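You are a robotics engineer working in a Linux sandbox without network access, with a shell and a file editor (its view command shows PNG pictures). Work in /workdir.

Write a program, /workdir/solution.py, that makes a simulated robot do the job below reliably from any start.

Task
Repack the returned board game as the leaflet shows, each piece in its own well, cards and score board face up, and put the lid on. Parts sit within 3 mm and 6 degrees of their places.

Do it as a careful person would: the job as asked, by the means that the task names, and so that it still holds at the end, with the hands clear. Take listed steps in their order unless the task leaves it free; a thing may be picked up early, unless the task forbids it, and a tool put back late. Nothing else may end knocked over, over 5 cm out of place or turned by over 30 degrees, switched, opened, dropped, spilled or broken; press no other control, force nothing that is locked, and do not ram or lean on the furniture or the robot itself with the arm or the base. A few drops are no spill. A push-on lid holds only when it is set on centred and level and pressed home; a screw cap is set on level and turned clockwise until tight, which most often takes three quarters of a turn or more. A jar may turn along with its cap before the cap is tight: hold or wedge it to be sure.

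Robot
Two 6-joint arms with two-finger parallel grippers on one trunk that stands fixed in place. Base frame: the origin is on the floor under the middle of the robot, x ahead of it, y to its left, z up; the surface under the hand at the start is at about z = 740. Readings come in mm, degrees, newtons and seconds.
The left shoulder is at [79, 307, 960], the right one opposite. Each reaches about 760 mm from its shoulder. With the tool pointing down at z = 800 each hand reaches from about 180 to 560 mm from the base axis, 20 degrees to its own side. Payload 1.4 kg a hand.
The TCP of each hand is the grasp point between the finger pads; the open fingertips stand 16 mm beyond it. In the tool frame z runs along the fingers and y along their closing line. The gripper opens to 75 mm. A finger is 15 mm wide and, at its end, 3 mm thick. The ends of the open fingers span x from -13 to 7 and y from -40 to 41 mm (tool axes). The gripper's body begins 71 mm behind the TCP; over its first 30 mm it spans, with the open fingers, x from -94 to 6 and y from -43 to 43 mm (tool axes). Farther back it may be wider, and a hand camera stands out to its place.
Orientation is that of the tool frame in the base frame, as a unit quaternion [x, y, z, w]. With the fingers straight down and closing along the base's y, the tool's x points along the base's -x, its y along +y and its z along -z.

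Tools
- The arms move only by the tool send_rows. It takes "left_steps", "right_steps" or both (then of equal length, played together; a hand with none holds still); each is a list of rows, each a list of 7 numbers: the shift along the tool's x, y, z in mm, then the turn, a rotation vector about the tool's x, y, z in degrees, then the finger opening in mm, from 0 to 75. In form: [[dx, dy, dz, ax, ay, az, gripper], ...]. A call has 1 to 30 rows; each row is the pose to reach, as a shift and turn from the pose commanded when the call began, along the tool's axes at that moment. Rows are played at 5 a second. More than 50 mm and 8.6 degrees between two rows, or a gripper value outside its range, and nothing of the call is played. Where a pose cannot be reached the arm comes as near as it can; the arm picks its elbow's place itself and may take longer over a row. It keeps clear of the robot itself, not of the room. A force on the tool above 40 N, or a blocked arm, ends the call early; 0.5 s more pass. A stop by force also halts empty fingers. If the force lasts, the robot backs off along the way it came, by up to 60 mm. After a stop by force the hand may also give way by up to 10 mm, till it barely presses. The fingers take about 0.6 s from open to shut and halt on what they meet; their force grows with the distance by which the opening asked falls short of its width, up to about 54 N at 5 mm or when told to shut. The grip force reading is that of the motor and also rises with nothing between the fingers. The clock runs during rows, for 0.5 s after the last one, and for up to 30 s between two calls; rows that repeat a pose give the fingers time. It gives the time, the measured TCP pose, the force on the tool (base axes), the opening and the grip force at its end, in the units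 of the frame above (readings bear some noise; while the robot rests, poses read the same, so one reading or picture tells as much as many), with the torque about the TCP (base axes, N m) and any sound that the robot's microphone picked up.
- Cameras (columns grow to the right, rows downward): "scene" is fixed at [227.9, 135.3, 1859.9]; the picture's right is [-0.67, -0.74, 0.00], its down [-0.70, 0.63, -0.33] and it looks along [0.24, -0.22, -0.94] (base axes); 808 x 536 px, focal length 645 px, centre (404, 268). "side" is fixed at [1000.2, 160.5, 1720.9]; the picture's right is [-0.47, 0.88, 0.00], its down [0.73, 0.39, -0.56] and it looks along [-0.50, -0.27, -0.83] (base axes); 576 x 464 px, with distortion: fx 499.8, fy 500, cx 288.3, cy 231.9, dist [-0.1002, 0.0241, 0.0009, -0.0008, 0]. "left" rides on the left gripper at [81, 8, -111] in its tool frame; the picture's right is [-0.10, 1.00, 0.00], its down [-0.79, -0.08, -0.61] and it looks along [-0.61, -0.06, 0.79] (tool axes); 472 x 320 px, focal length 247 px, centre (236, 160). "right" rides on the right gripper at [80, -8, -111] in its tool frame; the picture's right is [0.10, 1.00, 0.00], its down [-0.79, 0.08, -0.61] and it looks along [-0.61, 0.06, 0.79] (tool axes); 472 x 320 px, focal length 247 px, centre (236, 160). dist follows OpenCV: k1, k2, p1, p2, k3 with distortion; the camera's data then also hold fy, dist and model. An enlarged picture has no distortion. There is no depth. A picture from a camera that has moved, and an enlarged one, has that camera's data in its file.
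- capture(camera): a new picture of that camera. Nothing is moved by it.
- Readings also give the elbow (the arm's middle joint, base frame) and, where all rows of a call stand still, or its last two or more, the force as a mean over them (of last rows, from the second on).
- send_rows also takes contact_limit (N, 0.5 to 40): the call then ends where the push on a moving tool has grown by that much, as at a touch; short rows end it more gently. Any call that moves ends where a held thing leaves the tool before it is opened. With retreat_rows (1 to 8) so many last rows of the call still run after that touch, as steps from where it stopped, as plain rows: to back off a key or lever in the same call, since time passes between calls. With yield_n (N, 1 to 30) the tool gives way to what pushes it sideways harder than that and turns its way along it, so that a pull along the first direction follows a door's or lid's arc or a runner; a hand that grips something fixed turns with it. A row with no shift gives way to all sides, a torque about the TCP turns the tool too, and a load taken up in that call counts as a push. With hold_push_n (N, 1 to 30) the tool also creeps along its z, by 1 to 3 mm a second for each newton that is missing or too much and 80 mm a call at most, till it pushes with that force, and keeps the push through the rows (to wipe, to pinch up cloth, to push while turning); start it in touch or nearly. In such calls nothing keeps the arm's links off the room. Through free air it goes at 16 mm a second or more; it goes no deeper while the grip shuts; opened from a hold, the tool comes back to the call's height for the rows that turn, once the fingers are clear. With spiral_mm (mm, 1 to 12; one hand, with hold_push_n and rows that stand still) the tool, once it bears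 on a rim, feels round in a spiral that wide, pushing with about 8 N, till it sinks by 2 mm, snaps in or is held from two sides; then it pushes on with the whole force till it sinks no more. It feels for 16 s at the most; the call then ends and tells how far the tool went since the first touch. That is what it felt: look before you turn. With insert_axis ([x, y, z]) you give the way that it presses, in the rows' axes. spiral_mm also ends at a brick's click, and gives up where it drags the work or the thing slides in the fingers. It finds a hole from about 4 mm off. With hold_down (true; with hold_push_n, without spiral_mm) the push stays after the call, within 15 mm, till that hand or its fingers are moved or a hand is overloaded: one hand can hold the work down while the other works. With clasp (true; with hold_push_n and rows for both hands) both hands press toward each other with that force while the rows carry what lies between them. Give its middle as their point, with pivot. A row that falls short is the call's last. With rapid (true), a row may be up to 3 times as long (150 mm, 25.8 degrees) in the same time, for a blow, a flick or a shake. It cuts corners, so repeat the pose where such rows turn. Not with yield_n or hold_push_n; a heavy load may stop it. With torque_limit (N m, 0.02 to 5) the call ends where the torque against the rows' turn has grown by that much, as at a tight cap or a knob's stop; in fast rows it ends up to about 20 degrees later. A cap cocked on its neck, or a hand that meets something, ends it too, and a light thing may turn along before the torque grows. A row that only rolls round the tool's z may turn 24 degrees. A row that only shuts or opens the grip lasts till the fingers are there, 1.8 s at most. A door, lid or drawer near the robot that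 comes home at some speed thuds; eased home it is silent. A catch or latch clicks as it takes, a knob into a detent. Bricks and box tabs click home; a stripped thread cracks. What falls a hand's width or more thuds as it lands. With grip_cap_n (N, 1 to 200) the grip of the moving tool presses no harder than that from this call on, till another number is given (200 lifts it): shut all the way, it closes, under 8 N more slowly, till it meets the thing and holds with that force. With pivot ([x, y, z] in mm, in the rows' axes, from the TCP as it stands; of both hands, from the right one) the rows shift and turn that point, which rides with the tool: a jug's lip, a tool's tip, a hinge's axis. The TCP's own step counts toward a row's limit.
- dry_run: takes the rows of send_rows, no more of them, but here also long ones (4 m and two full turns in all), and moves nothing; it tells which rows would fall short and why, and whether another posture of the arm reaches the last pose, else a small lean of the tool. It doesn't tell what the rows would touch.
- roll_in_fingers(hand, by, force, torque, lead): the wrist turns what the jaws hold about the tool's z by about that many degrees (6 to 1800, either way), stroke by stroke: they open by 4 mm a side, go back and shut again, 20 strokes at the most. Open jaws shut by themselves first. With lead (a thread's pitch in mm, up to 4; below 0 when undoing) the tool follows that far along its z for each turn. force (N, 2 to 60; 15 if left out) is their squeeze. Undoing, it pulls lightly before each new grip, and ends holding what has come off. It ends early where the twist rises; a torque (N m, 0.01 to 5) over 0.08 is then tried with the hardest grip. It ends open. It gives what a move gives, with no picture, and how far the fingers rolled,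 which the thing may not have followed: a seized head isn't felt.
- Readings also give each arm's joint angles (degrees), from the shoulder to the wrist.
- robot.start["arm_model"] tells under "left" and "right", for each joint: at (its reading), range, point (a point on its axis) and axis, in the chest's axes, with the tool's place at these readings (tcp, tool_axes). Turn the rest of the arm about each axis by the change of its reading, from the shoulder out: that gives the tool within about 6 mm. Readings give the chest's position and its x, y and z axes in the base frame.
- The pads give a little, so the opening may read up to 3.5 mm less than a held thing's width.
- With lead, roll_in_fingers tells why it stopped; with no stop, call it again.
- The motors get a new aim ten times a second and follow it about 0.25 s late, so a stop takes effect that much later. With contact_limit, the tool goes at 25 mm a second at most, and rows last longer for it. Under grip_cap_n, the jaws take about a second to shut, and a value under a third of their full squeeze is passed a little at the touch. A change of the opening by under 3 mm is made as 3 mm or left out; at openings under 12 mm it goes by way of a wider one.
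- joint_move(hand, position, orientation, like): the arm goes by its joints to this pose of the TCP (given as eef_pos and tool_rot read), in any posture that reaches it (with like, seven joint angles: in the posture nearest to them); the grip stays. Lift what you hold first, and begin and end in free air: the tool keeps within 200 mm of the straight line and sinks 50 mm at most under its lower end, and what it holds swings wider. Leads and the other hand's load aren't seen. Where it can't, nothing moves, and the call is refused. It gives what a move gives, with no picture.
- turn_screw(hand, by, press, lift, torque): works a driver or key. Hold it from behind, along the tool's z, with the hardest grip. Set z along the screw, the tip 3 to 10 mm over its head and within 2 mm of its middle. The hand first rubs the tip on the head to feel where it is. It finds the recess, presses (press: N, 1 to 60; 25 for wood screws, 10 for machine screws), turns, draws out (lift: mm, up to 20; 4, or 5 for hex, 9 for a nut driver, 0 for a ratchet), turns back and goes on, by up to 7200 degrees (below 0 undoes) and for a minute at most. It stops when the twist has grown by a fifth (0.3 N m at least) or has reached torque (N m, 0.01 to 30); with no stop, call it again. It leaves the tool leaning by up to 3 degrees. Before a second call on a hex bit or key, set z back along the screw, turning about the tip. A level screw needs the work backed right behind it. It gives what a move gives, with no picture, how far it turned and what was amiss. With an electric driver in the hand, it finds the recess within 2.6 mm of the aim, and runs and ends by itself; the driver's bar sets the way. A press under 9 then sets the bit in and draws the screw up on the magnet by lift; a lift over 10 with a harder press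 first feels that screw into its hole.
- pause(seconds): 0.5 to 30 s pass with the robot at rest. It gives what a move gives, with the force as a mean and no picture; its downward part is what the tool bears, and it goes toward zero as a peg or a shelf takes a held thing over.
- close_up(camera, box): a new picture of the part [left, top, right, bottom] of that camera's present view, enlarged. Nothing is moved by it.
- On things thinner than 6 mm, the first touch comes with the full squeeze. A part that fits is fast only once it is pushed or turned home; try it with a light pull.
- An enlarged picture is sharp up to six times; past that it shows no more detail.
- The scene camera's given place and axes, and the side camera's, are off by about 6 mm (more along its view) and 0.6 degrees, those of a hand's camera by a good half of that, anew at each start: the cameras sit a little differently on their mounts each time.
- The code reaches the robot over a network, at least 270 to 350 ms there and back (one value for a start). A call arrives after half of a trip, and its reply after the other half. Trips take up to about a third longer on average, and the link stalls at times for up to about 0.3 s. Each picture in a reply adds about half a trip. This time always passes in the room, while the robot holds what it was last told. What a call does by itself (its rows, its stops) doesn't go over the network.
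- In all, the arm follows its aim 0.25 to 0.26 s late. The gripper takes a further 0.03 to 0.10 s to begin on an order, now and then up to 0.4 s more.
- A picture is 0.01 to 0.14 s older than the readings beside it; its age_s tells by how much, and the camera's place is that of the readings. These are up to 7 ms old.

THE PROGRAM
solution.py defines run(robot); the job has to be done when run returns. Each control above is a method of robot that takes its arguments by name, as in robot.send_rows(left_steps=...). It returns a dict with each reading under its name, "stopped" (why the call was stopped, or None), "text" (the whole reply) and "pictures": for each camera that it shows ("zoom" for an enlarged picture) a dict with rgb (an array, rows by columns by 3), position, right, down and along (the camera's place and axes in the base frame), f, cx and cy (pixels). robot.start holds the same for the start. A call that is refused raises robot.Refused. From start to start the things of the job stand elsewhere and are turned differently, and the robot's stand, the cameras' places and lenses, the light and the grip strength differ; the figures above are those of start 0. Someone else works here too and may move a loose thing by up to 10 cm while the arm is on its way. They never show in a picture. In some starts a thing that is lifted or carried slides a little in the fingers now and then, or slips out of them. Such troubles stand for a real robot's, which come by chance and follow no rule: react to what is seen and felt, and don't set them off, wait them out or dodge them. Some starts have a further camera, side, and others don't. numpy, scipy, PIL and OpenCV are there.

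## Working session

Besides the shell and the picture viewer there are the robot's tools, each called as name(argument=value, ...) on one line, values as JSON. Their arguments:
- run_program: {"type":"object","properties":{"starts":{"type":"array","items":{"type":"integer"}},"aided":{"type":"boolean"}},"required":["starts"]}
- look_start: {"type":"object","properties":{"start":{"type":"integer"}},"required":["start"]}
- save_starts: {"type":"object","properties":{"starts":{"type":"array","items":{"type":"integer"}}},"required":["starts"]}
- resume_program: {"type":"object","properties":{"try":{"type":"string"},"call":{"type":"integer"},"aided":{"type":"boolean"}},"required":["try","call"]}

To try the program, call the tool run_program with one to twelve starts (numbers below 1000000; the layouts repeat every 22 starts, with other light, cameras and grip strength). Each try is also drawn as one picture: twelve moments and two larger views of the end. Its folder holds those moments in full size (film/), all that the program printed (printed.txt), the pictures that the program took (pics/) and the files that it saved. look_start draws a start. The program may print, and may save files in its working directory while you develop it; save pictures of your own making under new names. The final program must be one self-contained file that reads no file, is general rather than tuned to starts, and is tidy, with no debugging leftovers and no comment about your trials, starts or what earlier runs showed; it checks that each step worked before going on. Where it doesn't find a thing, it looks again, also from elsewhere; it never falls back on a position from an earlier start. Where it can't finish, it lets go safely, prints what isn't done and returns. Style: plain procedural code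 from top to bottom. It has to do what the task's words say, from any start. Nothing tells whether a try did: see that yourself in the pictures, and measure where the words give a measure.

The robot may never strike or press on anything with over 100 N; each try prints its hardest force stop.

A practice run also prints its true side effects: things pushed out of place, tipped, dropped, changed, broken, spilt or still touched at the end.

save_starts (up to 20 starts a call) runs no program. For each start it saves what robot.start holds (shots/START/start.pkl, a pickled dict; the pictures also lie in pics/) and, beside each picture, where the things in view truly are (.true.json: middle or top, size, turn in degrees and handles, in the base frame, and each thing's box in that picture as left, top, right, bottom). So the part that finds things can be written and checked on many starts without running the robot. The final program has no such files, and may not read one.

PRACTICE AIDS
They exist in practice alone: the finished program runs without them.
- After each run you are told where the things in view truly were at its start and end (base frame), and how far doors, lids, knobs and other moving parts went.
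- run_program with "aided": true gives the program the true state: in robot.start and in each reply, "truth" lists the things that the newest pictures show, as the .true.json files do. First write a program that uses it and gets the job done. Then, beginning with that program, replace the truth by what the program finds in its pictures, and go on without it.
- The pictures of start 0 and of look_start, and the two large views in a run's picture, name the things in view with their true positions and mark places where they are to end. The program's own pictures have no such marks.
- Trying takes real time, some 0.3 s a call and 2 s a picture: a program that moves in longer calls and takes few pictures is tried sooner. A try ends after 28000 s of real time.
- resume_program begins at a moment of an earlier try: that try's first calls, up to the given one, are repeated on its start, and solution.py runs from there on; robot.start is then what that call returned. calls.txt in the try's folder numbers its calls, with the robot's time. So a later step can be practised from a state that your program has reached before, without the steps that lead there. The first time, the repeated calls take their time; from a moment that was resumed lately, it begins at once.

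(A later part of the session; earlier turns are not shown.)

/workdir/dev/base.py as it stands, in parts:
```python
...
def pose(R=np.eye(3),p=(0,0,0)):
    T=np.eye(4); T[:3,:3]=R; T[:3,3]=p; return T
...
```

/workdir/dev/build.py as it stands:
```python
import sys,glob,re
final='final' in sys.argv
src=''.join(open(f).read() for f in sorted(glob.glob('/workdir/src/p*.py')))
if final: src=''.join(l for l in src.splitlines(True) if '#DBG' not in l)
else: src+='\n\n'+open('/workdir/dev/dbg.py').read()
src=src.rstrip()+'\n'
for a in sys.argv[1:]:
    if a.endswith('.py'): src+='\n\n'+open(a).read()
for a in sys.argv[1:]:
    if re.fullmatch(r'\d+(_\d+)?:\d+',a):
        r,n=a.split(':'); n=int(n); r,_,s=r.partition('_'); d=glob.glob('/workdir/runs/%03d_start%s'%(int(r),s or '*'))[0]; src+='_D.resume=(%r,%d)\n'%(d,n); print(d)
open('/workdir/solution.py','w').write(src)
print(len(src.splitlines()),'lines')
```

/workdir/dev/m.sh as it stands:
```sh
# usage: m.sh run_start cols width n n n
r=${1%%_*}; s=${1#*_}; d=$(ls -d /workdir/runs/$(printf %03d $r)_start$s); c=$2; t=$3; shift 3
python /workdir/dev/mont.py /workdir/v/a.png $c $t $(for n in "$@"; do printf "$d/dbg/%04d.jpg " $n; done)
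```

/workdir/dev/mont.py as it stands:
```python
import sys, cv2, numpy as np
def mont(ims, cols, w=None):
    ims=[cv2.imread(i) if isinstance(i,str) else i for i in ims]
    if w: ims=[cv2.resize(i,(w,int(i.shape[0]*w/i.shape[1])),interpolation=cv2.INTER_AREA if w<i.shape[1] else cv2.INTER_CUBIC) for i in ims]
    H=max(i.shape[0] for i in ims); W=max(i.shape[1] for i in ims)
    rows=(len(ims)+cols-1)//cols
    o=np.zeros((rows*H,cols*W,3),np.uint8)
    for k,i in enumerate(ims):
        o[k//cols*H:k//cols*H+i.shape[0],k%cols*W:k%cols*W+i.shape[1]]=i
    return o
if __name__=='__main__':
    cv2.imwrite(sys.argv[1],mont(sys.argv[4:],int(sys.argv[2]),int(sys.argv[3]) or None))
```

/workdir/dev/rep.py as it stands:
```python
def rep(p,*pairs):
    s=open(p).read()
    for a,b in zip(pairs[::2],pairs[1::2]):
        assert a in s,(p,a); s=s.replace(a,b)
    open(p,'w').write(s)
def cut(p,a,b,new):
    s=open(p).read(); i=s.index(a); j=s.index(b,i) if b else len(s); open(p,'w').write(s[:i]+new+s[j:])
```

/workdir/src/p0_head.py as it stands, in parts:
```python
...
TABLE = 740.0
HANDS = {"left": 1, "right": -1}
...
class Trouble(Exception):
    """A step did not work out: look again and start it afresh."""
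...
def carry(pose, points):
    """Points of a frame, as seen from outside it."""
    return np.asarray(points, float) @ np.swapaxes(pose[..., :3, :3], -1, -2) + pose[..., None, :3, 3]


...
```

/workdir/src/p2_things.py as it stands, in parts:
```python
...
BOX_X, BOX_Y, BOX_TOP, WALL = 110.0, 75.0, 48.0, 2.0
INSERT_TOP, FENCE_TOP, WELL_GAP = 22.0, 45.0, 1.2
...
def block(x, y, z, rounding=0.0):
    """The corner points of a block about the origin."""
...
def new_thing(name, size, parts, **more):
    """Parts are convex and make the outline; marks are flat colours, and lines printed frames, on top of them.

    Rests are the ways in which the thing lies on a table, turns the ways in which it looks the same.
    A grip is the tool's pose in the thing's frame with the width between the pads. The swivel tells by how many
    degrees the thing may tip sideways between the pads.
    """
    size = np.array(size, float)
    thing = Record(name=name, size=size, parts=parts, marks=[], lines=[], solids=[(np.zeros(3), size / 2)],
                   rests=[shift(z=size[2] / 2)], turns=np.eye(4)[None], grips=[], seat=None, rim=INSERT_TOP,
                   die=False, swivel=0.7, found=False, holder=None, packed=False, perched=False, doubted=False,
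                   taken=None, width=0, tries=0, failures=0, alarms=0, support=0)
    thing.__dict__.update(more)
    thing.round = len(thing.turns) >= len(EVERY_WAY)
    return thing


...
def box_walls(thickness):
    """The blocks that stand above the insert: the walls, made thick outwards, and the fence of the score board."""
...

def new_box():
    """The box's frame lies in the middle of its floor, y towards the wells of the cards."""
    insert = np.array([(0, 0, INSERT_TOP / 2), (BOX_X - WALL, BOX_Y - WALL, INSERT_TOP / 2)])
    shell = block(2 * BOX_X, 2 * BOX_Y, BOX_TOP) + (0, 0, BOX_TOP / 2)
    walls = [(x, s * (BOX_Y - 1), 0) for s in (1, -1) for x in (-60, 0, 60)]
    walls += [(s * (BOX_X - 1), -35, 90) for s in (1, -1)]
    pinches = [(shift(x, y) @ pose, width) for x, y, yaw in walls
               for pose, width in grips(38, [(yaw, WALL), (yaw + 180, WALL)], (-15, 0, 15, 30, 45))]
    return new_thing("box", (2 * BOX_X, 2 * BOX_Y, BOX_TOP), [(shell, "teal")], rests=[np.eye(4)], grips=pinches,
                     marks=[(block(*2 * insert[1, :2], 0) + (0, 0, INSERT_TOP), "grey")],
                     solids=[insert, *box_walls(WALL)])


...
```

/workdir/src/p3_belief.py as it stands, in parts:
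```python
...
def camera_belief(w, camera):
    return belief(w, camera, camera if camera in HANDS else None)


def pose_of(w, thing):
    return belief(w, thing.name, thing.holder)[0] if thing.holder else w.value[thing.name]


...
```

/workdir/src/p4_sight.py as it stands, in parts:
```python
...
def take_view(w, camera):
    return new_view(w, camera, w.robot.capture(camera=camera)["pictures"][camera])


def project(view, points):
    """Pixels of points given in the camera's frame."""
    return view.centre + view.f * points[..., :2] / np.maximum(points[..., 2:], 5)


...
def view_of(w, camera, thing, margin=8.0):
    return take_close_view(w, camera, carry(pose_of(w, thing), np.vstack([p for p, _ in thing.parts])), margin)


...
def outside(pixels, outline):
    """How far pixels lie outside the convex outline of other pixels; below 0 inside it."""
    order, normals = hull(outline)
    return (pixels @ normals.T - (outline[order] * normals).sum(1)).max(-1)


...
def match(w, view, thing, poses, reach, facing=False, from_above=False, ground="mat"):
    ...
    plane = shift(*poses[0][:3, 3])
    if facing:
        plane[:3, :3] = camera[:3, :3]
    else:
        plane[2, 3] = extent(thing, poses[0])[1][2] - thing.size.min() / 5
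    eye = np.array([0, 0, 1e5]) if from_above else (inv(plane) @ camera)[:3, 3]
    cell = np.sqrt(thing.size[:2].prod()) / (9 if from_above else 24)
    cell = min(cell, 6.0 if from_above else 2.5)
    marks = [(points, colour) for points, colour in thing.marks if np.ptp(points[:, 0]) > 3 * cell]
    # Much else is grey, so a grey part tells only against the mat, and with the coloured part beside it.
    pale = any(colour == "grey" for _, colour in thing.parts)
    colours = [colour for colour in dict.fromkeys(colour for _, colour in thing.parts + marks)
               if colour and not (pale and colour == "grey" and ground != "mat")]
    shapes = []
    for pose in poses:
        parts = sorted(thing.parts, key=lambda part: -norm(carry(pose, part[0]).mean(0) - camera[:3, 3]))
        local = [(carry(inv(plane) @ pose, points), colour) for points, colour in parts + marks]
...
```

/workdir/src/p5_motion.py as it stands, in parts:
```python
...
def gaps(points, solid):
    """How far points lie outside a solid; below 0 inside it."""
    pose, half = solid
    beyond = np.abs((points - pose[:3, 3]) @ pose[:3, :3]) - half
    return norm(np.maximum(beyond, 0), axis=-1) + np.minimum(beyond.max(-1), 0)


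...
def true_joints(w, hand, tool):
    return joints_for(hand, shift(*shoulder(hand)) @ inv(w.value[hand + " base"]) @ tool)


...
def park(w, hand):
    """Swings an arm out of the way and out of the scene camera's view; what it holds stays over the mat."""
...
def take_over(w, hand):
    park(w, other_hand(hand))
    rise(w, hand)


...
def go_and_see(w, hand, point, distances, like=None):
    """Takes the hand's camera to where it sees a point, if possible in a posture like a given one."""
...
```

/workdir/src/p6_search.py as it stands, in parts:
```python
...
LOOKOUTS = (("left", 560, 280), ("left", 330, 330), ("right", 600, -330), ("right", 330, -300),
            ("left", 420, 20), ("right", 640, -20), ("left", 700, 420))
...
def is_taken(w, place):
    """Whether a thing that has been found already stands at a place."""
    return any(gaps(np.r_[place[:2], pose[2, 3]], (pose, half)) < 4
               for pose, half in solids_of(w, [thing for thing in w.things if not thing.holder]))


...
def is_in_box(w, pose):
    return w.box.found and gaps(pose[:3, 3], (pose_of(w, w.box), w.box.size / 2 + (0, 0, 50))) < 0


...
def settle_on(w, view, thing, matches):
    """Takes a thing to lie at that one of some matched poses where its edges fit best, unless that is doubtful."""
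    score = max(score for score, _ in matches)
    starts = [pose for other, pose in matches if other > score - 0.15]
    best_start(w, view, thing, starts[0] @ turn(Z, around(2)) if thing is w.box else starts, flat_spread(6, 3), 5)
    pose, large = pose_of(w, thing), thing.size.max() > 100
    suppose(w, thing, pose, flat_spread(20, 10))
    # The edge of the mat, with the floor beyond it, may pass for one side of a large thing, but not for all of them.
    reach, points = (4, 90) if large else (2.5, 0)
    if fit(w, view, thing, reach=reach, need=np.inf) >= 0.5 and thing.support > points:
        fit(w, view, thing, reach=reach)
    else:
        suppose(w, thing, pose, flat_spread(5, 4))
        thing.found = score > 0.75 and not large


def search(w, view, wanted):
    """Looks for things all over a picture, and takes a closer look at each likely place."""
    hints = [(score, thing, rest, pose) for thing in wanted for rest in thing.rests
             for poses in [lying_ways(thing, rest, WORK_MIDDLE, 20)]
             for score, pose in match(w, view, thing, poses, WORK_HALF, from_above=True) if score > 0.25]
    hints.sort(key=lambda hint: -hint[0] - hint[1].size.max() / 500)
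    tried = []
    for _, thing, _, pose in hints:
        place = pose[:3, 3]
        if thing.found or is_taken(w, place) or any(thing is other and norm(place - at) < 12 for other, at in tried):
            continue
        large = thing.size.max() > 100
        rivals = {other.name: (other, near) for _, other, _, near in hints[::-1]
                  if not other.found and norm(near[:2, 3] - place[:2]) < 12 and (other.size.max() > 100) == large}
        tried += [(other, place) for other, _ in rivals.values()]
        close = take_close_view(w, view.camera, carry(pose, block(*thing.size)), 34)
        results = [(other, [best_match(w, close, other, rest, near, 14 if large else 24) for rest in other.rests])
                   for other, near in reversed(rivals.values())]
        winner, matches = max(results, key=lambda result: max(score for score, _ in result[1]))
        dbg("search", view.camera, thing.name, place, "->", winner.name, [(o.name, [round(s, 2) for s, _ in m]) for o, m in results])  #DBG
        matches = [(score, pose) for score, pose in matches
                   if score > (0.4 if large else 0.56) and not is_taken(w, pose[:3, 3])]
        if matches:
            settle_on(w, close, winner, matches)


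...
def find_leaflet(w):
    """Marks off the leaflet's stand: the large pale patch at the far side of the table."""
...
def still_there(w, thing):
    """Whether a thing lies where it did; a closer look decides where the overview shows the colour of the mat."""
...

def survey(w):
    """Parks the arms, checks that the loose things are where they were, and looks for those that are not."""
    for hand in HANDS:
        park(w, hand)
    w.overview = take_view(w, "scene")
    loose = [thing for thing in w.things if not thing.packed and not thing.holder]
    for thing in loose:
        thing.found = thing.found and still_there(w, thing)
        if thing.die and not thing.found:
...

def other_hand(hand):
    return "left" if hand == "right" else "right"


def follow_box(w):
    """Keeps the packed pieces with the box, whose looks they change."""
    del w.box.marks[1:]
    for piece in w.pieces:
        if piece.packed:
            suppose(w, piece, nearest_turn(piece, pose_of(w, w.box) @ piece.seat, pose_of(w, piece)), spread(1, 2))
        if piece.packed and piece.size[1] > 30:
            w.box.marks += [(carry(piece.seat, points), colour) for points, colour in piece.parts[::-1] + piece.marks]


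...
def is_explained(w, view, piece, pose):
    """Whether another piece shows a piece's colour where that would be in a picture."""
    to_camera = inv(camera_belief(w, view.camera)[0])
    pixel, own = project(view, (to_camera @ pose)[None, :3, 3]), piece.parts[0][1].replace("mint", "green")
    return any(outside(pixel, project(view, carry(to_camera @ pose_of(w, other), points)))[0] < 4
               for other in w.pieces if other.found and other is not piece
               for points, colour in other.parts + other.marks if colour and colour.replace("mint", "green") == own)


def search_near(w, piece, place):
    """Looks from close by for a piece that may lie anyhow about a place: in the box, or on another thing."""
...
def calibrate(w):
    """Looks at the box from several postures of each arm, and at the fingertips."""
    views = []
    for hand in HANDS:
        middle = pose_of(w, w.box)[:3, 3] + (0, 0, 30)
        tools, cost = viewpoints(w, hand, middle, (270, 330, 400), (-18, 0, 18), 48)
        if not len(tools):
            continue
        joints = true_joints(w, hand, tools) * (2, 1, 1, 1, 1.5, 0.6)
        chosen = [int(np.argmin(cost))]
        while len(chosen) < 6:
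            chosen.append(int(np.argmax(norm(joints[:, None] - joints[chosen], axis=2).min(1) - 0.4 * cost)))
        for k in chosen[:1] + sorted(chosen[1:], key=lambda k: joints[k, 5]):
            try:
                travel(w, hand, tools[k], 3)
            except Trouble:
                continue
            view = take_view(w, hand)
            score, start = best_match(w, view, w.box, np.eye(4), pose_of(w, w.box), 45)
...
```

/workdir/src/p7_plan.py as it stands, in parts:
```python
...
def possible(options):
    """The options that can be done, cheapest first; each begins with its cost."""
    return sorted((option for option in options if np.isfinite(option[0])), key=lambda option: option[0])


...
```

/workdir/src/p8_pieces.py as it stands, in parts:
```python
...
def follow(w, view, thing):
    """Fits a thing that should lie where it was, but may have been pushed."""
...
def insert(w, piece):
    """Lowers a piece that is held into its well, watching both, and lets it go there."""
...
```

View /workdir/v/a.png

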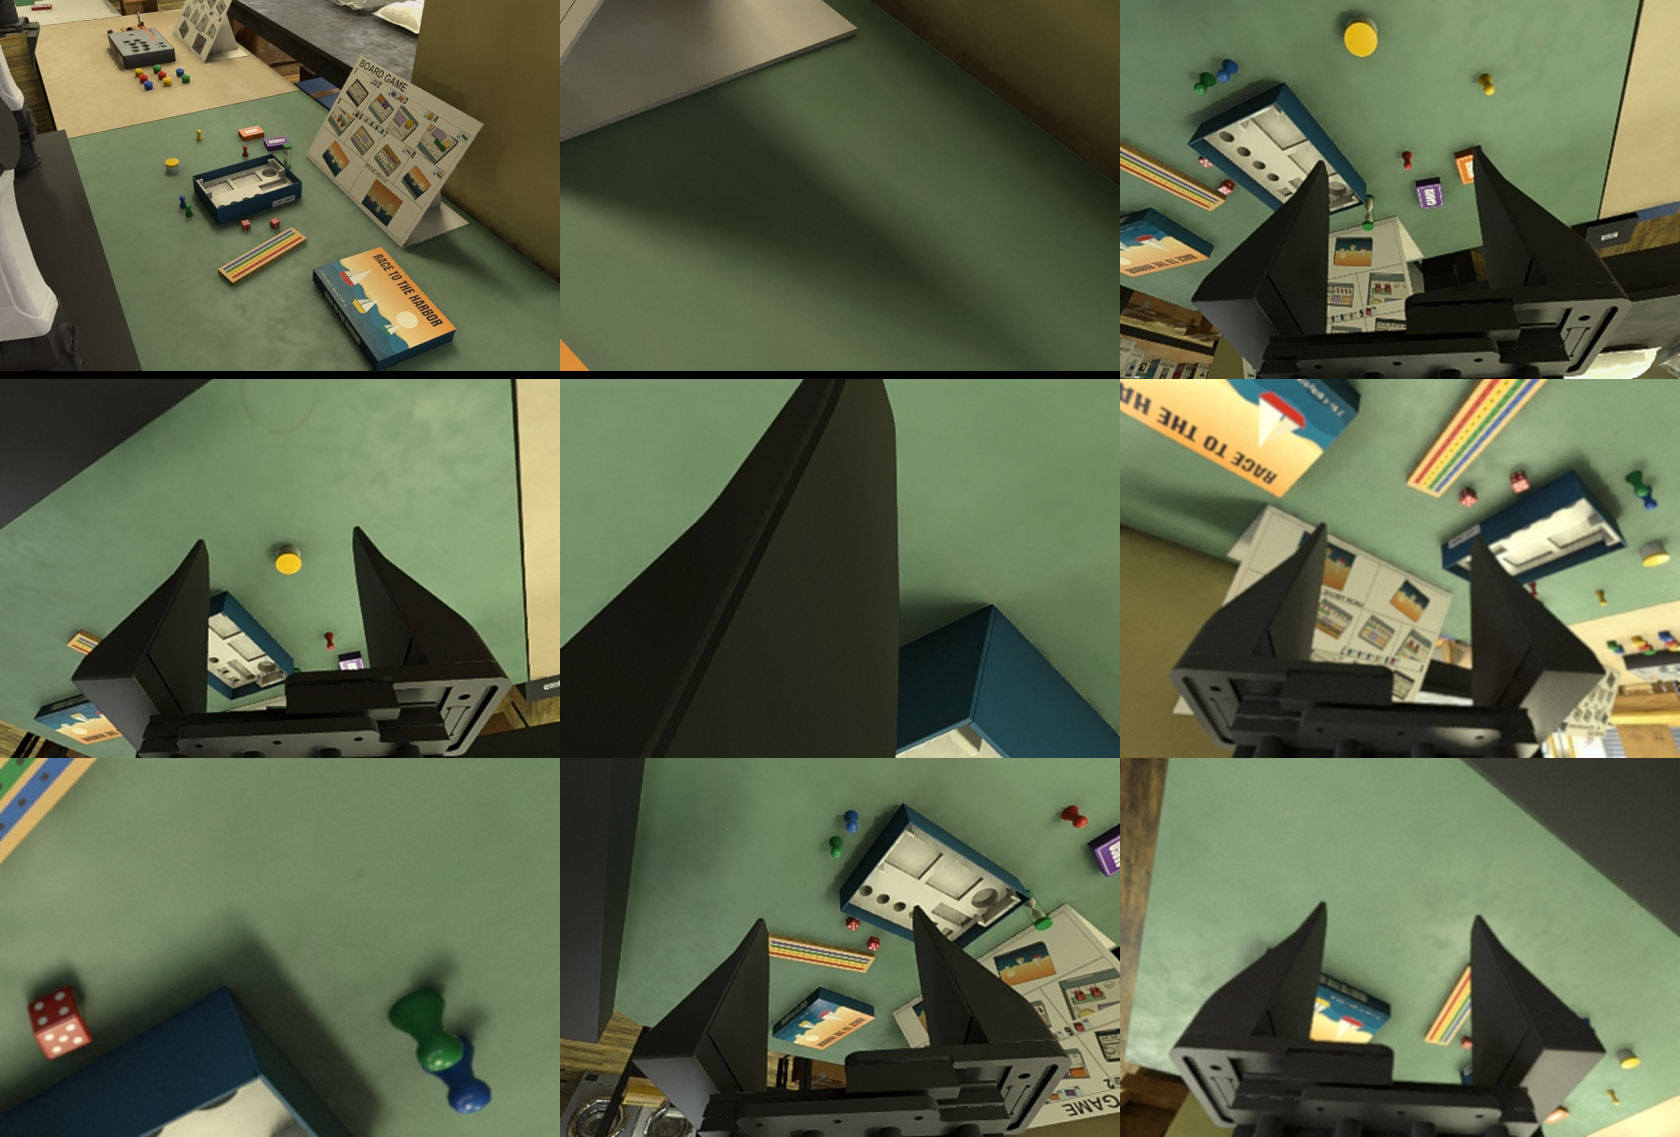

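```bash
cd /workdir; cat > dev/e.py <<'E'
from rep import *
rep('src/p2_things.py',
'''    return new_thing("box", (2 * BOX_X, 2 * BOX_Y, BOX_TOP), [(shell, "teal")], rests=[np.eye(4)], grips=pinches,
                     marks=[(block(*2 * insert[1, :2], 0) + (0, 0, INSERT_TOP), "grey")],
                     solids=[insert, *box_walls(WALL)])''',
'''    return new_thing("box", (2 * BOX_X, 2 * BOX_Y, BOX_TOP), [(shell, "teal")], rests=[np.eye(4)], grips=pinches,
                     marks=box_marks([]), solids=[insert, *box_walls(WALL)])''',
'''def new_box():''',
'''def box_marks(pieces):
    """The colours within the box's outline: the insert, the larger pieces in it, and the walls above it."""
    floor = block(2 * (BOX_X - WALL), 2 * (BOX_Y - WALL), 0) + (0, 0, INSERT_TOP)
    inside = [(carry(piece.seat, points), colour) for piece in pieces if piece.size[1] > 30
              for points, colour in piece.parts[::-1] + piece.marks]
    sides = [floor[floor[:, axis] * s > 0] for axis in (X, Y) for s in (1, -1)]
    walls = [(np.vstack([side, side + (0, 0, BOX_TOP - INSERT_TOP)]), "teal") for side in sides]
    return [(floor, "grey")] + inside + walls


def new_box():''',
"taken=None, width=0,","taken=None, glimpses=[], width=0,")
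rep('src/p4_sight.py',"if np.ptp(points[:, 0]) > 3 * cell]","if np.ptp(points, axis=0).max() > 3 * cell]")
rep('src/p6_search.py',
'''    del w.box.marks[1:]
''','''    w.box.marks = box_marks([piece for piece in w.pieces if piece.packed])
''',
'''        if piece.packed and piece.size[1] > 30:
            w.box.marks += [(carry(piece.seat, points), colour) for points, colour in piece.parts[::-1] + piece.marks]
''','',
"thing.found = score > 0.75 and not large","thing.found = score > 0.75 and not large and not is_explained(w, view, thing, pose)",
'''        matches = [(score, pose) for score, pose in matches
                   if score > (0.4 if large else 0.56) and not is_taken(w, pose[:3, 3])]
        if matches:
            settle_on(w, close, winner, matches)
''',
'''        matches = [(score, pose) for score, pose in matches if not is_taken(w, pose[:3, 3])]
        winner.glimpses += [(-score, pose[:3, 3]) for score, pose in matches
                            if score > 0.3 and not is_explained(w, close, winner, pose)]
        matches = [(score, pose) for score, pose in matches if score > (0.4 if large else 0.56)]
        if matches:
            settle_on(w, close, winner, matches)
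''',
'''    """Whether another piece shows a piece's colour where that would be in a picture."""
    to_camera = inv(camera_belief(w, view.camera)[0])
    pixel, own = project(view, (to_camera @ pose)[None, :3, 3]), piece.parts[0][1].replace("mint", "green")
    return any(outside(pixel, project(view, carry(to_camera @ pose_of(w, other), points)))[0] < 4
''',
'''    """Whether another piece shows a piece's colour where a part of that would be in a picture."""
    to_camera, own = inv(camera_belief(w, view.camera)[0]), piece.parts[0][1].replace("mint", "green")
    pixels = project(view, carry(to_camera @ pose, [points.mean(0) for points, colour in piece.parts if colour]))
    return any(outside(pixels, project(view, carry(to_camera @ pose_of(w, other), points))).min() < 4
''',
'''        if not len(tools):
            continue
        joints = true_joints(w, hand, tools) * (2, 1, 1, 1, 1.5, 0.6)
''','''        if not len(tools):
            continue
        take_over(w, hand)
        joints = true_joints(w, hand, tools) * (2, 1, 1, 1, 1.5, 0.6)
''')
cut('src/p6_search.py','def survey(w):','def other_hand',
'''def look_out_for(w, things):
    """Looks over the table with the hands' cameras until some things are found; after a failure, from new places."""
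    failures = sum(thing.failures for thing in w.things)
    asides = np.random.default_rng(failures).uniform(-70, 70, (len(LOOKOUTS), 2)) * bool(failures)
    for (hand, *place), aside in zip(LOOKOUTS, asides):
        missing = [thing for thing in things if not thing.found]
        if missing:
            park(w, other_hand(hand))
            if go_and_see(w, hand, np.r_[place + aside, TABLE], (400, 460)):
                search(w, take_view(w, hand), missing)


def hiding_places(w, piece):
    """Where a piece that does not show on the mat may be: in or on a large thing, or where it was glimpsed."""
    places = [pose_of(w, base)[:2, 3] for base in (w.box, w.lid, w.pieces[-1]) if base.found and not base.packed]
    for _, point in possible(piece.glimpses):
        if gaps(point, w.leaflet) > 0 and all(norm(point[:2] - place) > 70 for place in places):
            places.append(point[:2])
    return places[:8]


def survey(w):
    """Parks the arms, checks that the loose things are where they were, and looks for those that are not."""
    for hand in HANDS:
        park(w, hand)
    w.overview = take_view(w, "scene")
    loose = [thing for thing in w.things if not thing.packed and not thing.holder]
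    for thing in loose:
        thing.found, thing.glimpses = thing.found and still_there(w, thing), []
        if thing.die and not thing.found:
            thing.lines = []
    if w.pieces[-1].packed and not w.lid.found and is_in_box(w, pose_of(w, w.lid)):
        w.lid.found = follow(w, view_of(w, "scene", w.lid, 40), w.lid)
    search(w, w.overview, [thing for thing in loose if not thing.found and not thing.doubted])
    if w.leaflet is None:
        find_leaflet(w)
    look_out_for(w, [w.box])
    if not w.box.found:
        raise Trouble("not found: box")
    follow_box(w)
    if not w.calibrated:
        calibrate(w)
    for piece in w.pieces:
        piece.doubted = False
        if not piece.found and pose_of(w, piece)[2, 3] > 0:
            search_near(w, piece, pose_of(w, piece)[:2, 3])
    look_out_for(w, loose)
    for piece in w.pieces:
        for place in hiding_places(w, piece):
            if not piece.found:
                search_near(w, piece, place)


''')
E
python dev/e.py && python dev/build.py; grep -n "def possible" -A6 src/*.py; grep -n "def carry" -A5 src/p0_head.py; grep -n "search scene box" runs/087*/log.txt | cut -c1-110; ls dev/*.py | tr '\n' ' '
```

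```text
2752 lines
src/p7_plan.py:102:def possible(options):
src/p7_plan.py-103-    """The options that can be done, cheapest first; each begins with its cost."""
src/p7_plan.py-104-    return sorted((option for option in options if np.isfinite(option[0])), key=lambda option: option[0])
src/p7_plan.py-105-
src/p7_plan.py-106-
src/p7_plan.py-107-def cheapest(*options):
src/p7_plan.py-108-    return min(options, key=lambda option: option[0])
61:def carry(pose, points):
62-    """Points of a frame, as seen from outside it."""
63-    return np.asarray(points, float) @ np.swapaxes(pose[..., :3, :3], -1, -2) + pose[..., None, :3, 3]
64-
65-
66-def as_step(pose):
runs/087_start1001/log.txt:3:search scene box [ 796. -156.  740.] -> box [('box', [0.26])]
runs/087_start1001/log.txt:4:search scene box [538. 150. 740.] -> box [('box', [0.53])]
runs/087_start1001/log.txt:11:search scene box [ 184. -138.  740.] -> box [('box', [0.36])]
runs/087_start1001/log.txt:14:search scene box [808. 126. 740.] -> box [('box', [0.23])]
runs/087_start192/log.txt:7:search scene box [772.  90. 740.] -> box [('box', [0.33])]
runs/087_start192/log.txt:10:search scene box [454. -36. 740.] -> box [('box', [0.63])]
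runs/087_start2013/log.txt:13:search scene box [856. 144. 740.] -> box [('box', [0.42])]
runs/087_start2013/log.txt:14:search scene box [538. 120. 740.] -> box [('box', [0.57])]
runs/087_start2019/log.txt:14:search scene box [772.  96. 740.] -> box [('box', [0.32])]
runs/087_start2019/log.txt:17:search scene box [352. -96. 740.] -> box [('box', [0.67]), ('lid', [0.32])]
runs/087_start2036/log.txt:3:search scene box [394.  -6. 740.] -> box [('box', [0.74])]
runs/087_start2094/log.txt:5:search scene box [ 466. -132.  740.] -> box [('box', [0.8])]
dev/base.py dev/bias.py dev/build.py dev/cams.py dev/dbg.py dev/e.py dev/exp.py dev/exp_clasp.py dev/exp_die.py dev/exp_fric.py dev/exp_pull.py dev/fake.py dev/far.py dev/fr.py dev/fr2.py dev/fr3.py dev/geo1.py dev/h18.py dev/jt.py dev/kin0.py dev/lay.py dev/leaf.py dev/lk.py dev/looks.py dev/mont.py dev/o1.py dev/o10.py dev/o11.py dev/o12.py dev/o13.py dev/o14.py dev/o15.py dev/o2.py dev/o3.py dev/o4.py dev/o5.py dev/o6.py dev/o7.py dev/o8.py dev/o9.py dev/parks.py dev/parks2.py dev/pic.py dev/plot.py dev/r1.py dev/r2.py dev/r3.py dev/r4.py dev/refit.py dev/rep.py dev/run_a.py dev/run_b.py dev/seat.py dev/st.py dev/stop.py dev/sweep.py dev/t1.py dev/t2.py dev/t3.py dev/t4.py dev/t5.py dev/t6.py dev/t7.py dev/tab.py dev/tint.py dev/tint2.py dev/truecam.py dev/tt.py dev/vis0.py dev/x.py 
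```

```bash
cd /workdir; for s in 192 1001 2036 2094 2013 2019; do l=$((s%22)); echo "== $s layout $l: $(grep -m1 '^leaflet' runs/087_start$s/log.txt)"; for d in runs/07[129]_start* runs/080_start*; do n=${d##*start}; if [ $((n%22)) = $l ]; then echo "   $n $(grep -m1 '^leaflet' $d/log.txt)"; fi; done; done | sed 's/np.float64//g; s/array//g'; for d in runs/*_start38 runs/*_start165 runs/*_start187 runs/*_start155; do echo $d $(grep -m1 '^leaflet' $d/log.txt); done | sed 's/np.float64//g; s/array//g'; cat dev/fake.py | head -50
```

```text
== 192 layout 16: leaflet (([ 868.09, -116.21,  890.  ]), (-5.0), ([150.  , 237.12, 150.  ]))
   170 leaflet (([873.5 , -91.87, 890.  ]), (-3.0), ([150.  , 222.84, 150.  ]))
   192 leaflet (([ 868.54, -116.03,  890.  ]), (-5.0), ([150.  , 237.34, 150.  ]))
== 1001 layout 11: leaflet (([905.27,  28.13, 890.  ]), (-2.0), ([150.  , 241.23, 150.  ]))
   165 leaflet (([871., -95., 890.]), (-0.0), ([150., 318., 150.]))
   187 leaflet (([881. , -27.5, 890. ]), (-0.0), ([150. , 250.5, 150. ]))
== 2036 layout 12: leaflet (([889.65, -29.35, 890.  ]), (-2.0), ([150.  , 238.73, 150.  ]))
   166 leaflet (([883.83, -34.71, 890.  ]), (-1.0), ([150.  , 225.86, 150.  ]))
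   188 leaflet (([882.08, -64.53, 890.  ]), (-2.0), ([150. , 227.6, 150. ]))
== 2094 layout 4: leaflet (([ 891., -100.,  890.]), (-0.0), ([150., 243., 150.]))
   158 leaflet (([ 891. , -117.5,  890. ]), (-0.0), ([150. , 225.5, 150. ]))
   180 leaflet (([ 887.88, -125.62,  890.  ]), (1.0), ([150.  , 230.55, 150.  ]))
== 2013 layout 11: leaflet (([ 882.44, -149.81,  890.  ]), (-1.0), ([150.  , 365.36, 150.  ]))
   165 leaflet (([871., -95., 890.]), (-0.0), ([150., 318., 150.]))
   187 leaflet (([881. , -27.5, 890. ]), (-0.0), ([150. , 250.5, 150. ]))
== 2019 layout 17: leaflet (([881. , -77.5, 890. ]), (-0.0), ([150. , 235.5, 150. ]))
   149 leaflet (([883.71, -57.33, 890.  ]), (-1.0), ([150.  , 222.79, 150.  ]))
   171 leaflet (([886. , -52.5, 890. ]), (-0.0), ([150. , 230.5, 150. ]))
   193 leaflet (([881. , -62.5, 890. ]), (-0.0), ([150. , 225.5, 150. ]))
runs/044_start38 leaflet (([ 866.89, -147.17, 890. ]), (-3.0), ([150. , 267.91, 150. ]))
runs/045_start38
runs/072_start165 leaflet (([871., -95., 890.]), (-0.0), ([150., 318., 150.]))
runs/075_start165
runs/079_start187 leaflet (([881. , -27.5, 890. ]), (-0.0), ([150. , 250.5, 150. ]))
runs/068_start155 leaflet (([866., -70., 890.]), (-0.0), ([150., 248., 150.]))
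"""planning-only test: things are teleported"""
import sys,pickle,time; sys.path[:0]=['/workdir','/workdir/dev']
from solution import *
import solution as S, lay
from mont import mont
S._D.save=False
class Fake:
    def __init__(s,st): s.start=st
def world(s,rng=None):
    st=pickle.load(open(f'/workdir/shots/{s%22}/start.pkl','rb')); w=new_world(Fake(st)); L=list(lay.LAY[s%22]); w.leaflet=pickle.load(open('/workdir/dev/leaflets.pkl','rb'))[s%22]
    for t in w.things:
        key=t.name.split()[-1]; x=[x for x in L if x['name'].endswith(key)][0]; L.remove(x)
        j=np.random.default_rng(s*99+len(L)).uniform(-1,1,3)*(7,7,3)*(s>=22); suppose(w,t,on_table(*(x['centre'][:2]+j[:2]),(x['yaw']+j[2])*DEG)@t.rests[0],flat_spread(1,1))
    return w
log=[]
def tilt(T): return '%+d'%(np.degrees(np.arcsin(-T[2,0])))
def pick_up(w,h,p,g):
    c,P=way_to_thing(w,h,p,pose_of(w,p),g); log.append('%s:%s%s'%(p.name[:3],h[0],tilt(P@g[0]))); p.g=g
def put_down(w,p,P): log.append('>'+'^'*int(round(tipping(p,P,pose_of(w,p))/1.57))); suppose(w,p,P,flat_spread(1,1))
def insert(w,p): p.packed=True; follow_box(w)
S.see_held=S.inspect=S.check_board=lambda *a:0
def drag_box(w,way,h,g): log.append('DRAG%s%d'%(h[0],len(way))); suppose(w,w.box,way[-1],flat_spread(1,1))
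def lift_lid_on(w,t): log.append('LID %.1f %s'%(clasp_plan(w,pose_of(w,w.lid))[0],list(t.values()))); w.lid.packed=True
class Pulled(Exception): pass
_dp=S.dragging_plan
def dp(w,t,way,g,s=0):
    r=_dp(w,t,way,g,s)
    if r: suppose(w,t,way[r[2]-1],flat_spread(1,1)); follow_box(w); log.append('DRAG-%s-%s%d%s'%(t.name[:5] if g[1] or g[2] else 'shove',r[0][0],r[2],'s'*bool(s))+('(%d,%d,%d)'%(*way[r[2]-1][:2,3],yaw_of(way[r[2]-1])/DEG) if t is w.lid else '')); raise Pulled
    return r
S.pick_up,S.put_down,S.insert,S.lift_lid_on,S.press_lid,S.dragging_plan=pick_up,put_down,insert,lift_lid_on,(lambda w:0),dp
if __name__=='__main__':
  for s in map(int,sys.argv[1:]):
    w=world(s); log.clear(); t0=time.time()
    try:
        for k in range(40):
            try: next_step(w)
            except Pulled: pass
            if w.lid.packed: break
        else: log.append('LOOP')
    except Trouble as e: log.append('TROUBLE '+str(e))
    print(s,'%.0fs'%(time.time()-t0),pose_of(w,w.box)[:2,3].round(),' '.join(log).replace(' >','>')[:420],flush=True)grep: runs/075_start165/log.txt: No such file or directory
```

```bash
cd /workdir; cat > dev/e.py <<'E'
from rep import *
rep('src/p6_search.py',
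'''    if not w.calibrated:
        calibrate(w)
    for piece''','''    if not w.calibrated:
        calibrate(w)
        # With the scene camera's place known better, all that it shows is weighed once more.
        w.leaflet = None
        return survey(w)
    for piece''')
E
python dev/e.py && python dev/build.py; cat dev/stop.py dev/x.py
```

```text
2755 lines
_old_pack=pack
def pack(w,piece):
    if piece.name==_STOP: raise SystemExit
    return _old_pack(w,piece)
_STOP='blue pawn'
```

run_program(starts=[1001,2062])

```text
start 1001: the program ran to its end; ended at 962 s after 529 calls; force stops 0; side effects: none; picture: runs/088_start1001/film.png
truly, at the start (base frame, mm): blue game box middle [519.0, 119.0, 764.0], turned 2.0 degrees; game pawn middle [366.0, 105.0, 756.0], turned 101.0 degrees; game pawn middle [590.0, 290.0, 756.0], turned -174.0 degrees; game pawn middle [364.0, 143.0, 756.0], turned -118.0 degrees; game pawn middle [507.0, 432.0, 756.0], turned -82.0 degrees; game die middle [524.0, -22.0, 749.0], turned -171.0 degrees; game die middle [464.0, 2.0, 749.0], turned -99.0 degrees; sand timer middle [663.0, 184.0, 775.0], turned 65.0 degrees; token tub middle [390.0, 310.0, 753.0], turned 86.0 degrees; card pack middle [650.0, 384.0, 749.0], turned 179.0 degrees; card pack middle [691.0, 298.0, 749.0], turned 170.0 degrees; score board middle [460.0, -99.0, 746.0], turned -166.0 degrees; picture lid middle [588.0, -320.0, 756.0], turned -93.0 degrees
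truly, at the end (base frame, mm): blue game box middle [519.0, 119.0, 764.0], turned 2.0 degrees; game pawn middle [366.0, 105.0, 756.0], turned 101.0 degrees; game pawn middle [590.0, 290.0, 756.0], turned -174.0 degrees; game pawn middle [364.0, 143.0, 756.0], turned -118.0 degrees; game pawn middle [507.0, 432.0, 756.0], turned -82.0 degrees; game die middle [524.0, -22.0, 749.0], turned -171.0 degrees; game die middle [464.0, 2.0, 749.0], turned -99.0 degrees; sand timer middle [663.0, 184.0, 775.0], turned 65.0 degrees; token tub middle [390.0, 310.0, 753.0], turned 86.0 degrees; card pack middle [650.0, 384.0, 749.0], turned 179.0 degrees; card pack middle [691.0, 298.0, 749.0], turned 170.0 degrees; score board middle [460.0, -99.0, 746.0], turned -166.0 degrees; picture lid middle [588.0, -320.0, 756.0], turned -93.0 degrees
Trouble: the timer is not where it was.
Trouble: the timer is not where it was.
Trouble: the timer is not where it was.
Trouble: the timer is not where it was.
Trouble: the timer is not where it was.
Trouble: the timer is not where it was.
Trouble: the timer is not where it was.
Not done: orange card pack, purple card pack, tub, timer, first die, second die, green pawn, red pawn, blue pawn, yellow pawn, score board, lid.

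start 2062: the program ran to its end; ended at 1114 s after 653 calls; force stops 0; side effects: none; picture: runs/088_start2062/film.png
truly, at the start (base frame, mm): blue game box middle [450.0, -35.0, 764.0], turned -144.0 degrees; game pawn middle [664.0, 83.0, 756.0], turned 70.0 degrees; game pawn middle [414.0, -206.0, 756.0], turned 125.0 degrees; game pawn middle [262.0, 66.0, 756.0], turned -75.0 degrees; game pawn middle [483.0, 129.0, 756.0], turned -15.0 degrees; game die middle [641.0, -65.0, 749.0], turned 82.0 degrees; game die middle [753.0, 172.0, 749.0], turned 48.0 degrees; sand timer middle [640.0, 377.0, 775.0], turned -120.0 degrees; token tub middle [411.0, 186.0, 753.0], turned -132.0 degrees; card pack middle [477.0, 349.0, 749.0], turned 139.0 degrees; card pack middle [572.0, 203.0, 749.0], turned -31.0 degrees; score board middle [430.0, -398.0, 746.0], turned 92.0 degrees; picture lid middle [576.0, -357.0, 756.0], turned -102.0 degrees
truly, at the end (base frame, mm): blue game box middle [312.0, -1.0, 764.0], turned -90.0 degrees; game pawn middle [268.0, 85.0, 761.0], turned 158.0 degrees; game pawn middle [268.0, 52.0, 761.0], turned -163.0 degrees; game pawn middle [268.0, 23.0, 761.0], turned -119.0 degrees; game pawn middle [268.0, -8.0, 761.0], turned -150.0 degrees; game die middle [261.0, -47.0, 762.0], turned 90.0 degrees; game die middle [262.0, -84.0, 762.0], turned -90.0 degrees; sand timer middle [295.0, -64.0, 761.0], turned 0.0 degrees; token tub middle [343.0, -79.0, 759.0], turned -148.0 degrees; card pack middle [344.0, 63.0, 763.0], turned 90.0 degrees; card pack middle [344.0, -15.0, 763.0], turned -90.0 degrees; score board middle [343.0, 0.0, 778.0], turned -90.0 degrees; picture lid middle [313.0, -1.0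, 774.0], turned -90.0 degrees
The game is packed and its lid is on.
```

```bash
cd /workdir; L=runs/088_start1001/log.txt; grep -v "creep\|^left off\|^right off" $L | grep -v "^    [a-su-z]" | grep -v "^    tub" | awk '!/search/ || /0\.[4-9]/' | grep -v "fit .* box\|None" | sed -n 1,75p | sed 's/np.float64//g; s/array//g' | cut -c1-150
```

```text
search scene lid [ 604. -312.  756.] -> lid [('lid', [0.77])]
  fit 1 scene lid f1643 n262 share 0.93 step [-3.96 -3.17  4.37] [ 0.72 -0.15  1.06] chi 1.4 
search scene box [538. 150. 740.] -> box [('box', [0.57])]
search scene tub [412. 344. 753.] -> tub [('tub', [0.79, 0.43, 0.12]), ('yellow pawn', [0.39, 0.53])]
  fit 2 scene tub f4225 n163 share 0.77 step [ 0.01 -1.65 -1.21] [-0.3   0.06 -0.01] chi 1.8 
search scene score board [478. -78. 746.] -> score board [('score board', [0.75])]
  fit 3 scene score board f2913 n381 share 0.99 step [-0.87 -1.45  0.66] [ 0.04 -0.06  0.32] chi 0.8 
search scene green pawn [378.  94. 756.] -> green pawn [('green pawn', [0.78, 0.71])]
  fit 4 scene green pawn f4225 n170 share 0.89 step [0.03 1.29 0.1 ] [-0.07 -0.04  0.  ] chi 0.6 
search scene yellow pawn [528.  450.  747.6] -> yellow pawn [('yellow pawn', [0.93, 0.73])]
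  fit 5 scene yellow pawn f4222 n138 share 0.98 step [-0.39 -1.38  0.55] [-0.02  0.06 -0.  ] chi 0.8 
search scene timer [370.89  48.89 775.  ] -> timer [('timer', [0.34, 0.36])]
search scene purple card pack [712. 318. 749.] -> purple card pack [('purple card pack', [0.68])]
  fit 6 scene purple card pack f4222 n223 share 0.81 step [-1.6   1.29 -0.23] [0.17 0.11 5.44] chi 1.7 
search scene timer [691.11 205.33 775.  ] -> timer [('timer', [0.41, 0.25])]
search scene timer [610.44 232.22 775.  ] -> timer [('timer', [0.05, 0.04])]
search scene blue pawn [388.  176.  747.6] -> blue pawn [('blue pawn', [0.66, 0.6])]
  fit 7 scene blue pawn f4222 n128 share 1.00 step [-0.26 -2.04  0.15] [-0.07  0.01 -0.  ] chi 0.5 
search scene timer [542.     7.33 751.  ] -> first die [('timer', [0.05, 0.02]), ('first die', [0.68]), ('second die', [0.68])]
  fit 8 scene first die f4222 n152 share 0.98 step [ 0.1   0.19 -0.09] [-0.   -0.02  8.71] chi 0.9 
search scene orange card pack [664. 396. 749.] -> orange card pack [('orange card pack', [0.54])]
search scene red pawn [472.  -8. 756.] -> red pawn [('red pawn', [0.46, 0.55])]
search scene timer [351.33 110.   751.  ] -> timer [('timer', [0.27, 0.46])]
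search scene second die [480.   8. 749.] -> second die [('second die', [0.76]), ('red pawn', [0.44, 0.55])]
  fit 9 scene second die f4222 n151 share 0.78 step [-0.03  0.18 -0.06] [0.   0.01 5.08] chi 0.5 
search scene red pawn [610.  304.  747.6] -> red pawn [('red pawn', [0.84, 0.67])]
  fit 10 scene red pawn f4225 n146 share 0.99 step [-0.6  -0.41  0.26] [-0.04  0.04 -0.  ] chi 0.6 
search left box [514. 126. 740.] -> box [('box', [0.81])]
search scene timer [681.33 185.78 775.  ] -> timer [('timer', [0.42, 0.12])]
search scene timer [346.44 102.67 751.  ] -> timer [('timer', [0.15, 0.46])]
search scene orange card pack [658. 378. 749.] -> orange card pack [('orange card pack', [0.55])]
search left orange card pack [646. 384. 749.] -> orange card pack [('orange card pack', [0.86])]
  fit 41 left orange card pack f1180 n233 share 1.00 step [-2.62 -0.73  1.55] [ 0.11 -0.17 -2.05] chi 0.8 
search left timer [700.89  12.22 751.  ] -> timer [('timer', [0.03, 0.09])]
search left timer [810.89 413.11 775.  ] -> timer [('timer', [0.0, 0.0])]
search left timer [331.78  90.44 751.  ] -> timer [('timer', [0.28, 0.48])]
search left timer [370.89 202.89 751.  ] -> timer [('timer', [0.0, 0.0])]
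search right timer [ 776.67 -339.78  751.  ] -> timer [('timer', [0.23, 0.47])]
search right timer [ 813.33 -325.11  775.  ] -> timer [('timer', [0.36, 0.5])]
search right timer [ 500.44 -273.78  751.  ] -> timer [('timer', [0.01, 0.0])]
search right timer [ 590.89 -161.33  751.  ] -> timer [('timer', [0.0, 0.01])]
search right timer [361.11 -90.44 775.  ] -> timer [('timer', [0.0, 0.0])]
search left timer [336.67 119.78 775.  ] -> timer [('timer', [0.38, 0.46])]
search right timer [331.78  78.22 751.  ] -> timer [('timer', [0.3, 0.85])]
    timer (([331.78,  90.14, 751.  ]), (15.0), (0.0)) 
leaflet (([905.34,  28.12, 890.  ]), (-2.0), ([150.  , 241.23, 150.  ]))
== state 139
BOX 10.8 [310.  40.] ['timer', 'green pawn', 'blue pawn'] t=234/125
STAGE timer 0.7 right [ 410. -240.  751.] t=234/126
  there timer 1.0
  fit 42 scene timer f4220 n161 share 0.03 step [1.49 5.55 6.49] [ 0.35 -0.08 -0.25] chi 0.7 REJECT
TROUBLE the timer is not where it was t=244/129
search scene timer [ 818.22 -310.44  775.  ] -> timer [('timer', [0.23, 0.32])]
search scene timer [681.33 185.78 775.  ] -> timer [('timer', [0.42, 0.12])]
search scene timer [346.44 102.67 751.  ] -> timer [('timer', [0.15, 0.46])]
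NEAR timer 0.67 0.21 [387.52 100.47 774.59] [-0.97  0.22 -0.03] t=274/147
NEAR timer 0.52 0.54 [401.96 217.39 784.72] [0.04 0.96 0.28] t=286/153
NEAR timer 0.55 0.33 [370.17  -4.89 775.41] [ 0.1  -0.58  0.81] t=296/158
search left timer [500.44 405.78 775.  ] -> timer [('timer', [0.0, 0.0])]
search right timer [ 730.22 -237.11  751.  ] -> timer [('timer', [0.24, 0.42])]
search right timer [ 776.67 -366.67  751.  ] -> timer [('timer', [0.22, 0.43])]
search right timer [ 806. -352.  775.] -> timer [('timer', [0.31, 0.5])]
search right timer [ 766.89 -361.78  775.  ] -> timer [('timer', [0.31, 0.52])]
search left timer [341.56 136.89 751.  ] -> timer [('timer', [0.37, 0.79])]
    timer (([363.56, 132.31, 751.  ]), (80.0), (0.0)) 
leaflet (([905.34,  28.12, 890.  ]), (-2.0), ([150.  , 241.23, 150.  ]))
== state 211
BOX 10.8 [310.  40.] ['timer', 'green pawn', 'blue pawn'] t=360/195
STAGE green pawn 3.6 right [ 410. -240.  756.] t=360/196
  there timer 1.0
  fit 43 scene timer f4222 n149 share 0.04 step [2.82 1.35 2.12] [ 0.1  -0.07 -1.07] chi 0.4 REJECT
TROUBLE the timer is not where it was t=383/202
search scene timer [ 818.22 -310.44  775.  ] -> timer [('timer', [0.23, 0.32])]
search scene timer [681.33 185.78 775.  ] -> timer [('timer', [0.42, 0.12])]
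search scene timer [346.44 102.67 751.  ] -> timer [('timer', [0.15, 0.46])]
```

```bash
cd /workdir; L=runs/088_start1001/log.txt; grep "scene box" $L | grep fit | head; grep "    green\|    box" $L | head -2; sh dev/m.sh 88_1001 2 800 40 1; cat dev/refit.py | head -30; sed -n 7,19p dev/dbg.py | cut -c1-200
```

```text
  fit 40 scene box f2890 n576 share 0.43 step [ 6.72 12.43 -4.6 ] [ 0.01 -0.24  0.05] chi 1.7 REJECT
    box (array([513.63, 116.06, 739.97]), np.float64(1.5), np.float64(1.0)) 
    green pawn (array([382.9 , 111.41, 756.01]), np.float64(0.0), np.float64(1.0)) 
import sys,pickle,glob; sys.path[:0]=['/workdir','/workdir/dev']
import solution as S; from solution import *
S._D.save=False
def things():
    b=new_box(); P=new_pieces(); b.edges,b.kinds=box_edges(P); return {t.name:t for t in [b,new_lid()]+P}
TH=things()
def load(run,n):
    d=pickle.load(open(glob.glob('/workdir/runs/%03d_*'%run)[0]+'/dbg/%04d.pkl'%n,'rb')) if isinstance(run,int) else pickle.load(open(run+'/dbg/%04d.pkl'%n,'rb'))
    d['view'].rgb=d['view'].rgb.astype(np.float32); return d
def refit(d,reach=2.5):
    t=TH[d['name']]
    S.camera_belief=lambda w,c:(d['camera'],np.zeros((6,6)))
    S.belief=lambda w,n,h:(d['camera']@d['expected'],np.eye(6))
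    S.hand_outlines=lambda w,v:d['outlines']; S.solids_of=lambda w,x:d['solids']
    w=Record(cov=d['prior']-np.diag(spread(.08,.05)**2),things=[],arms={},value={})
    s=S.fit(w,d['view'],t,reach=reach,need=2)
    return s,S._D.last,S._D.im
def dbg_fit(w,view,thing,L):
    if L['need']==np.inf and _D.save: return
    _D.n+=1; _D.last=L
    st=as_step(inv(L['expected'])@L['pose']); R=L['world'][:3,:3]
    dbg('  fit',_D.n,view.camera,thing.name,'f%d n%d share %.2f'%(view.f,len(L['points']),L['share']),'step',R@st[:3],R@st[3:]/DEG,'chi %.1f'%np.sqrt(st@inv(L['prior'])@st),'' if L['share']>=L['need']
    im=np.clip(view.rgb[...,::-1],0,255).astype(np.uint8).copy()
    for u,e,c in zip(project(view,carry(L['pose'],L['points'])),L['errors'],L['clear']):
        cv2.circle(im,(int(u[0]*4-2),int(u[1]*4-2)),3,(0,255,0) if abs(e)<L['tolerance'] and c>.3 else (255,0,255),-1,cv2.LINE_AA,2)
    cv2.putText(im,'%d %s %.2f'%(_D.n,thing.name,L['share']),(4,16),0,.55,(255,255,255),1,cv2.LINE_AA)
    _D.im=im
    if _D.save:
        _os.makedirs('dbg',exist_ok=True); cv2.imwrite('dbg/%04d.jpg'%_D.n,im,[1,85])
        if _D.keep: _pickle.dump(dict(view=Record(**{**view.__dict__,'rgb':np.round(view.rgb).astype(np.uint8)}),name=thing.name,pose=L['pose'],expected=L['expected'],prior=L['prior'],outlines=L['outl
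```

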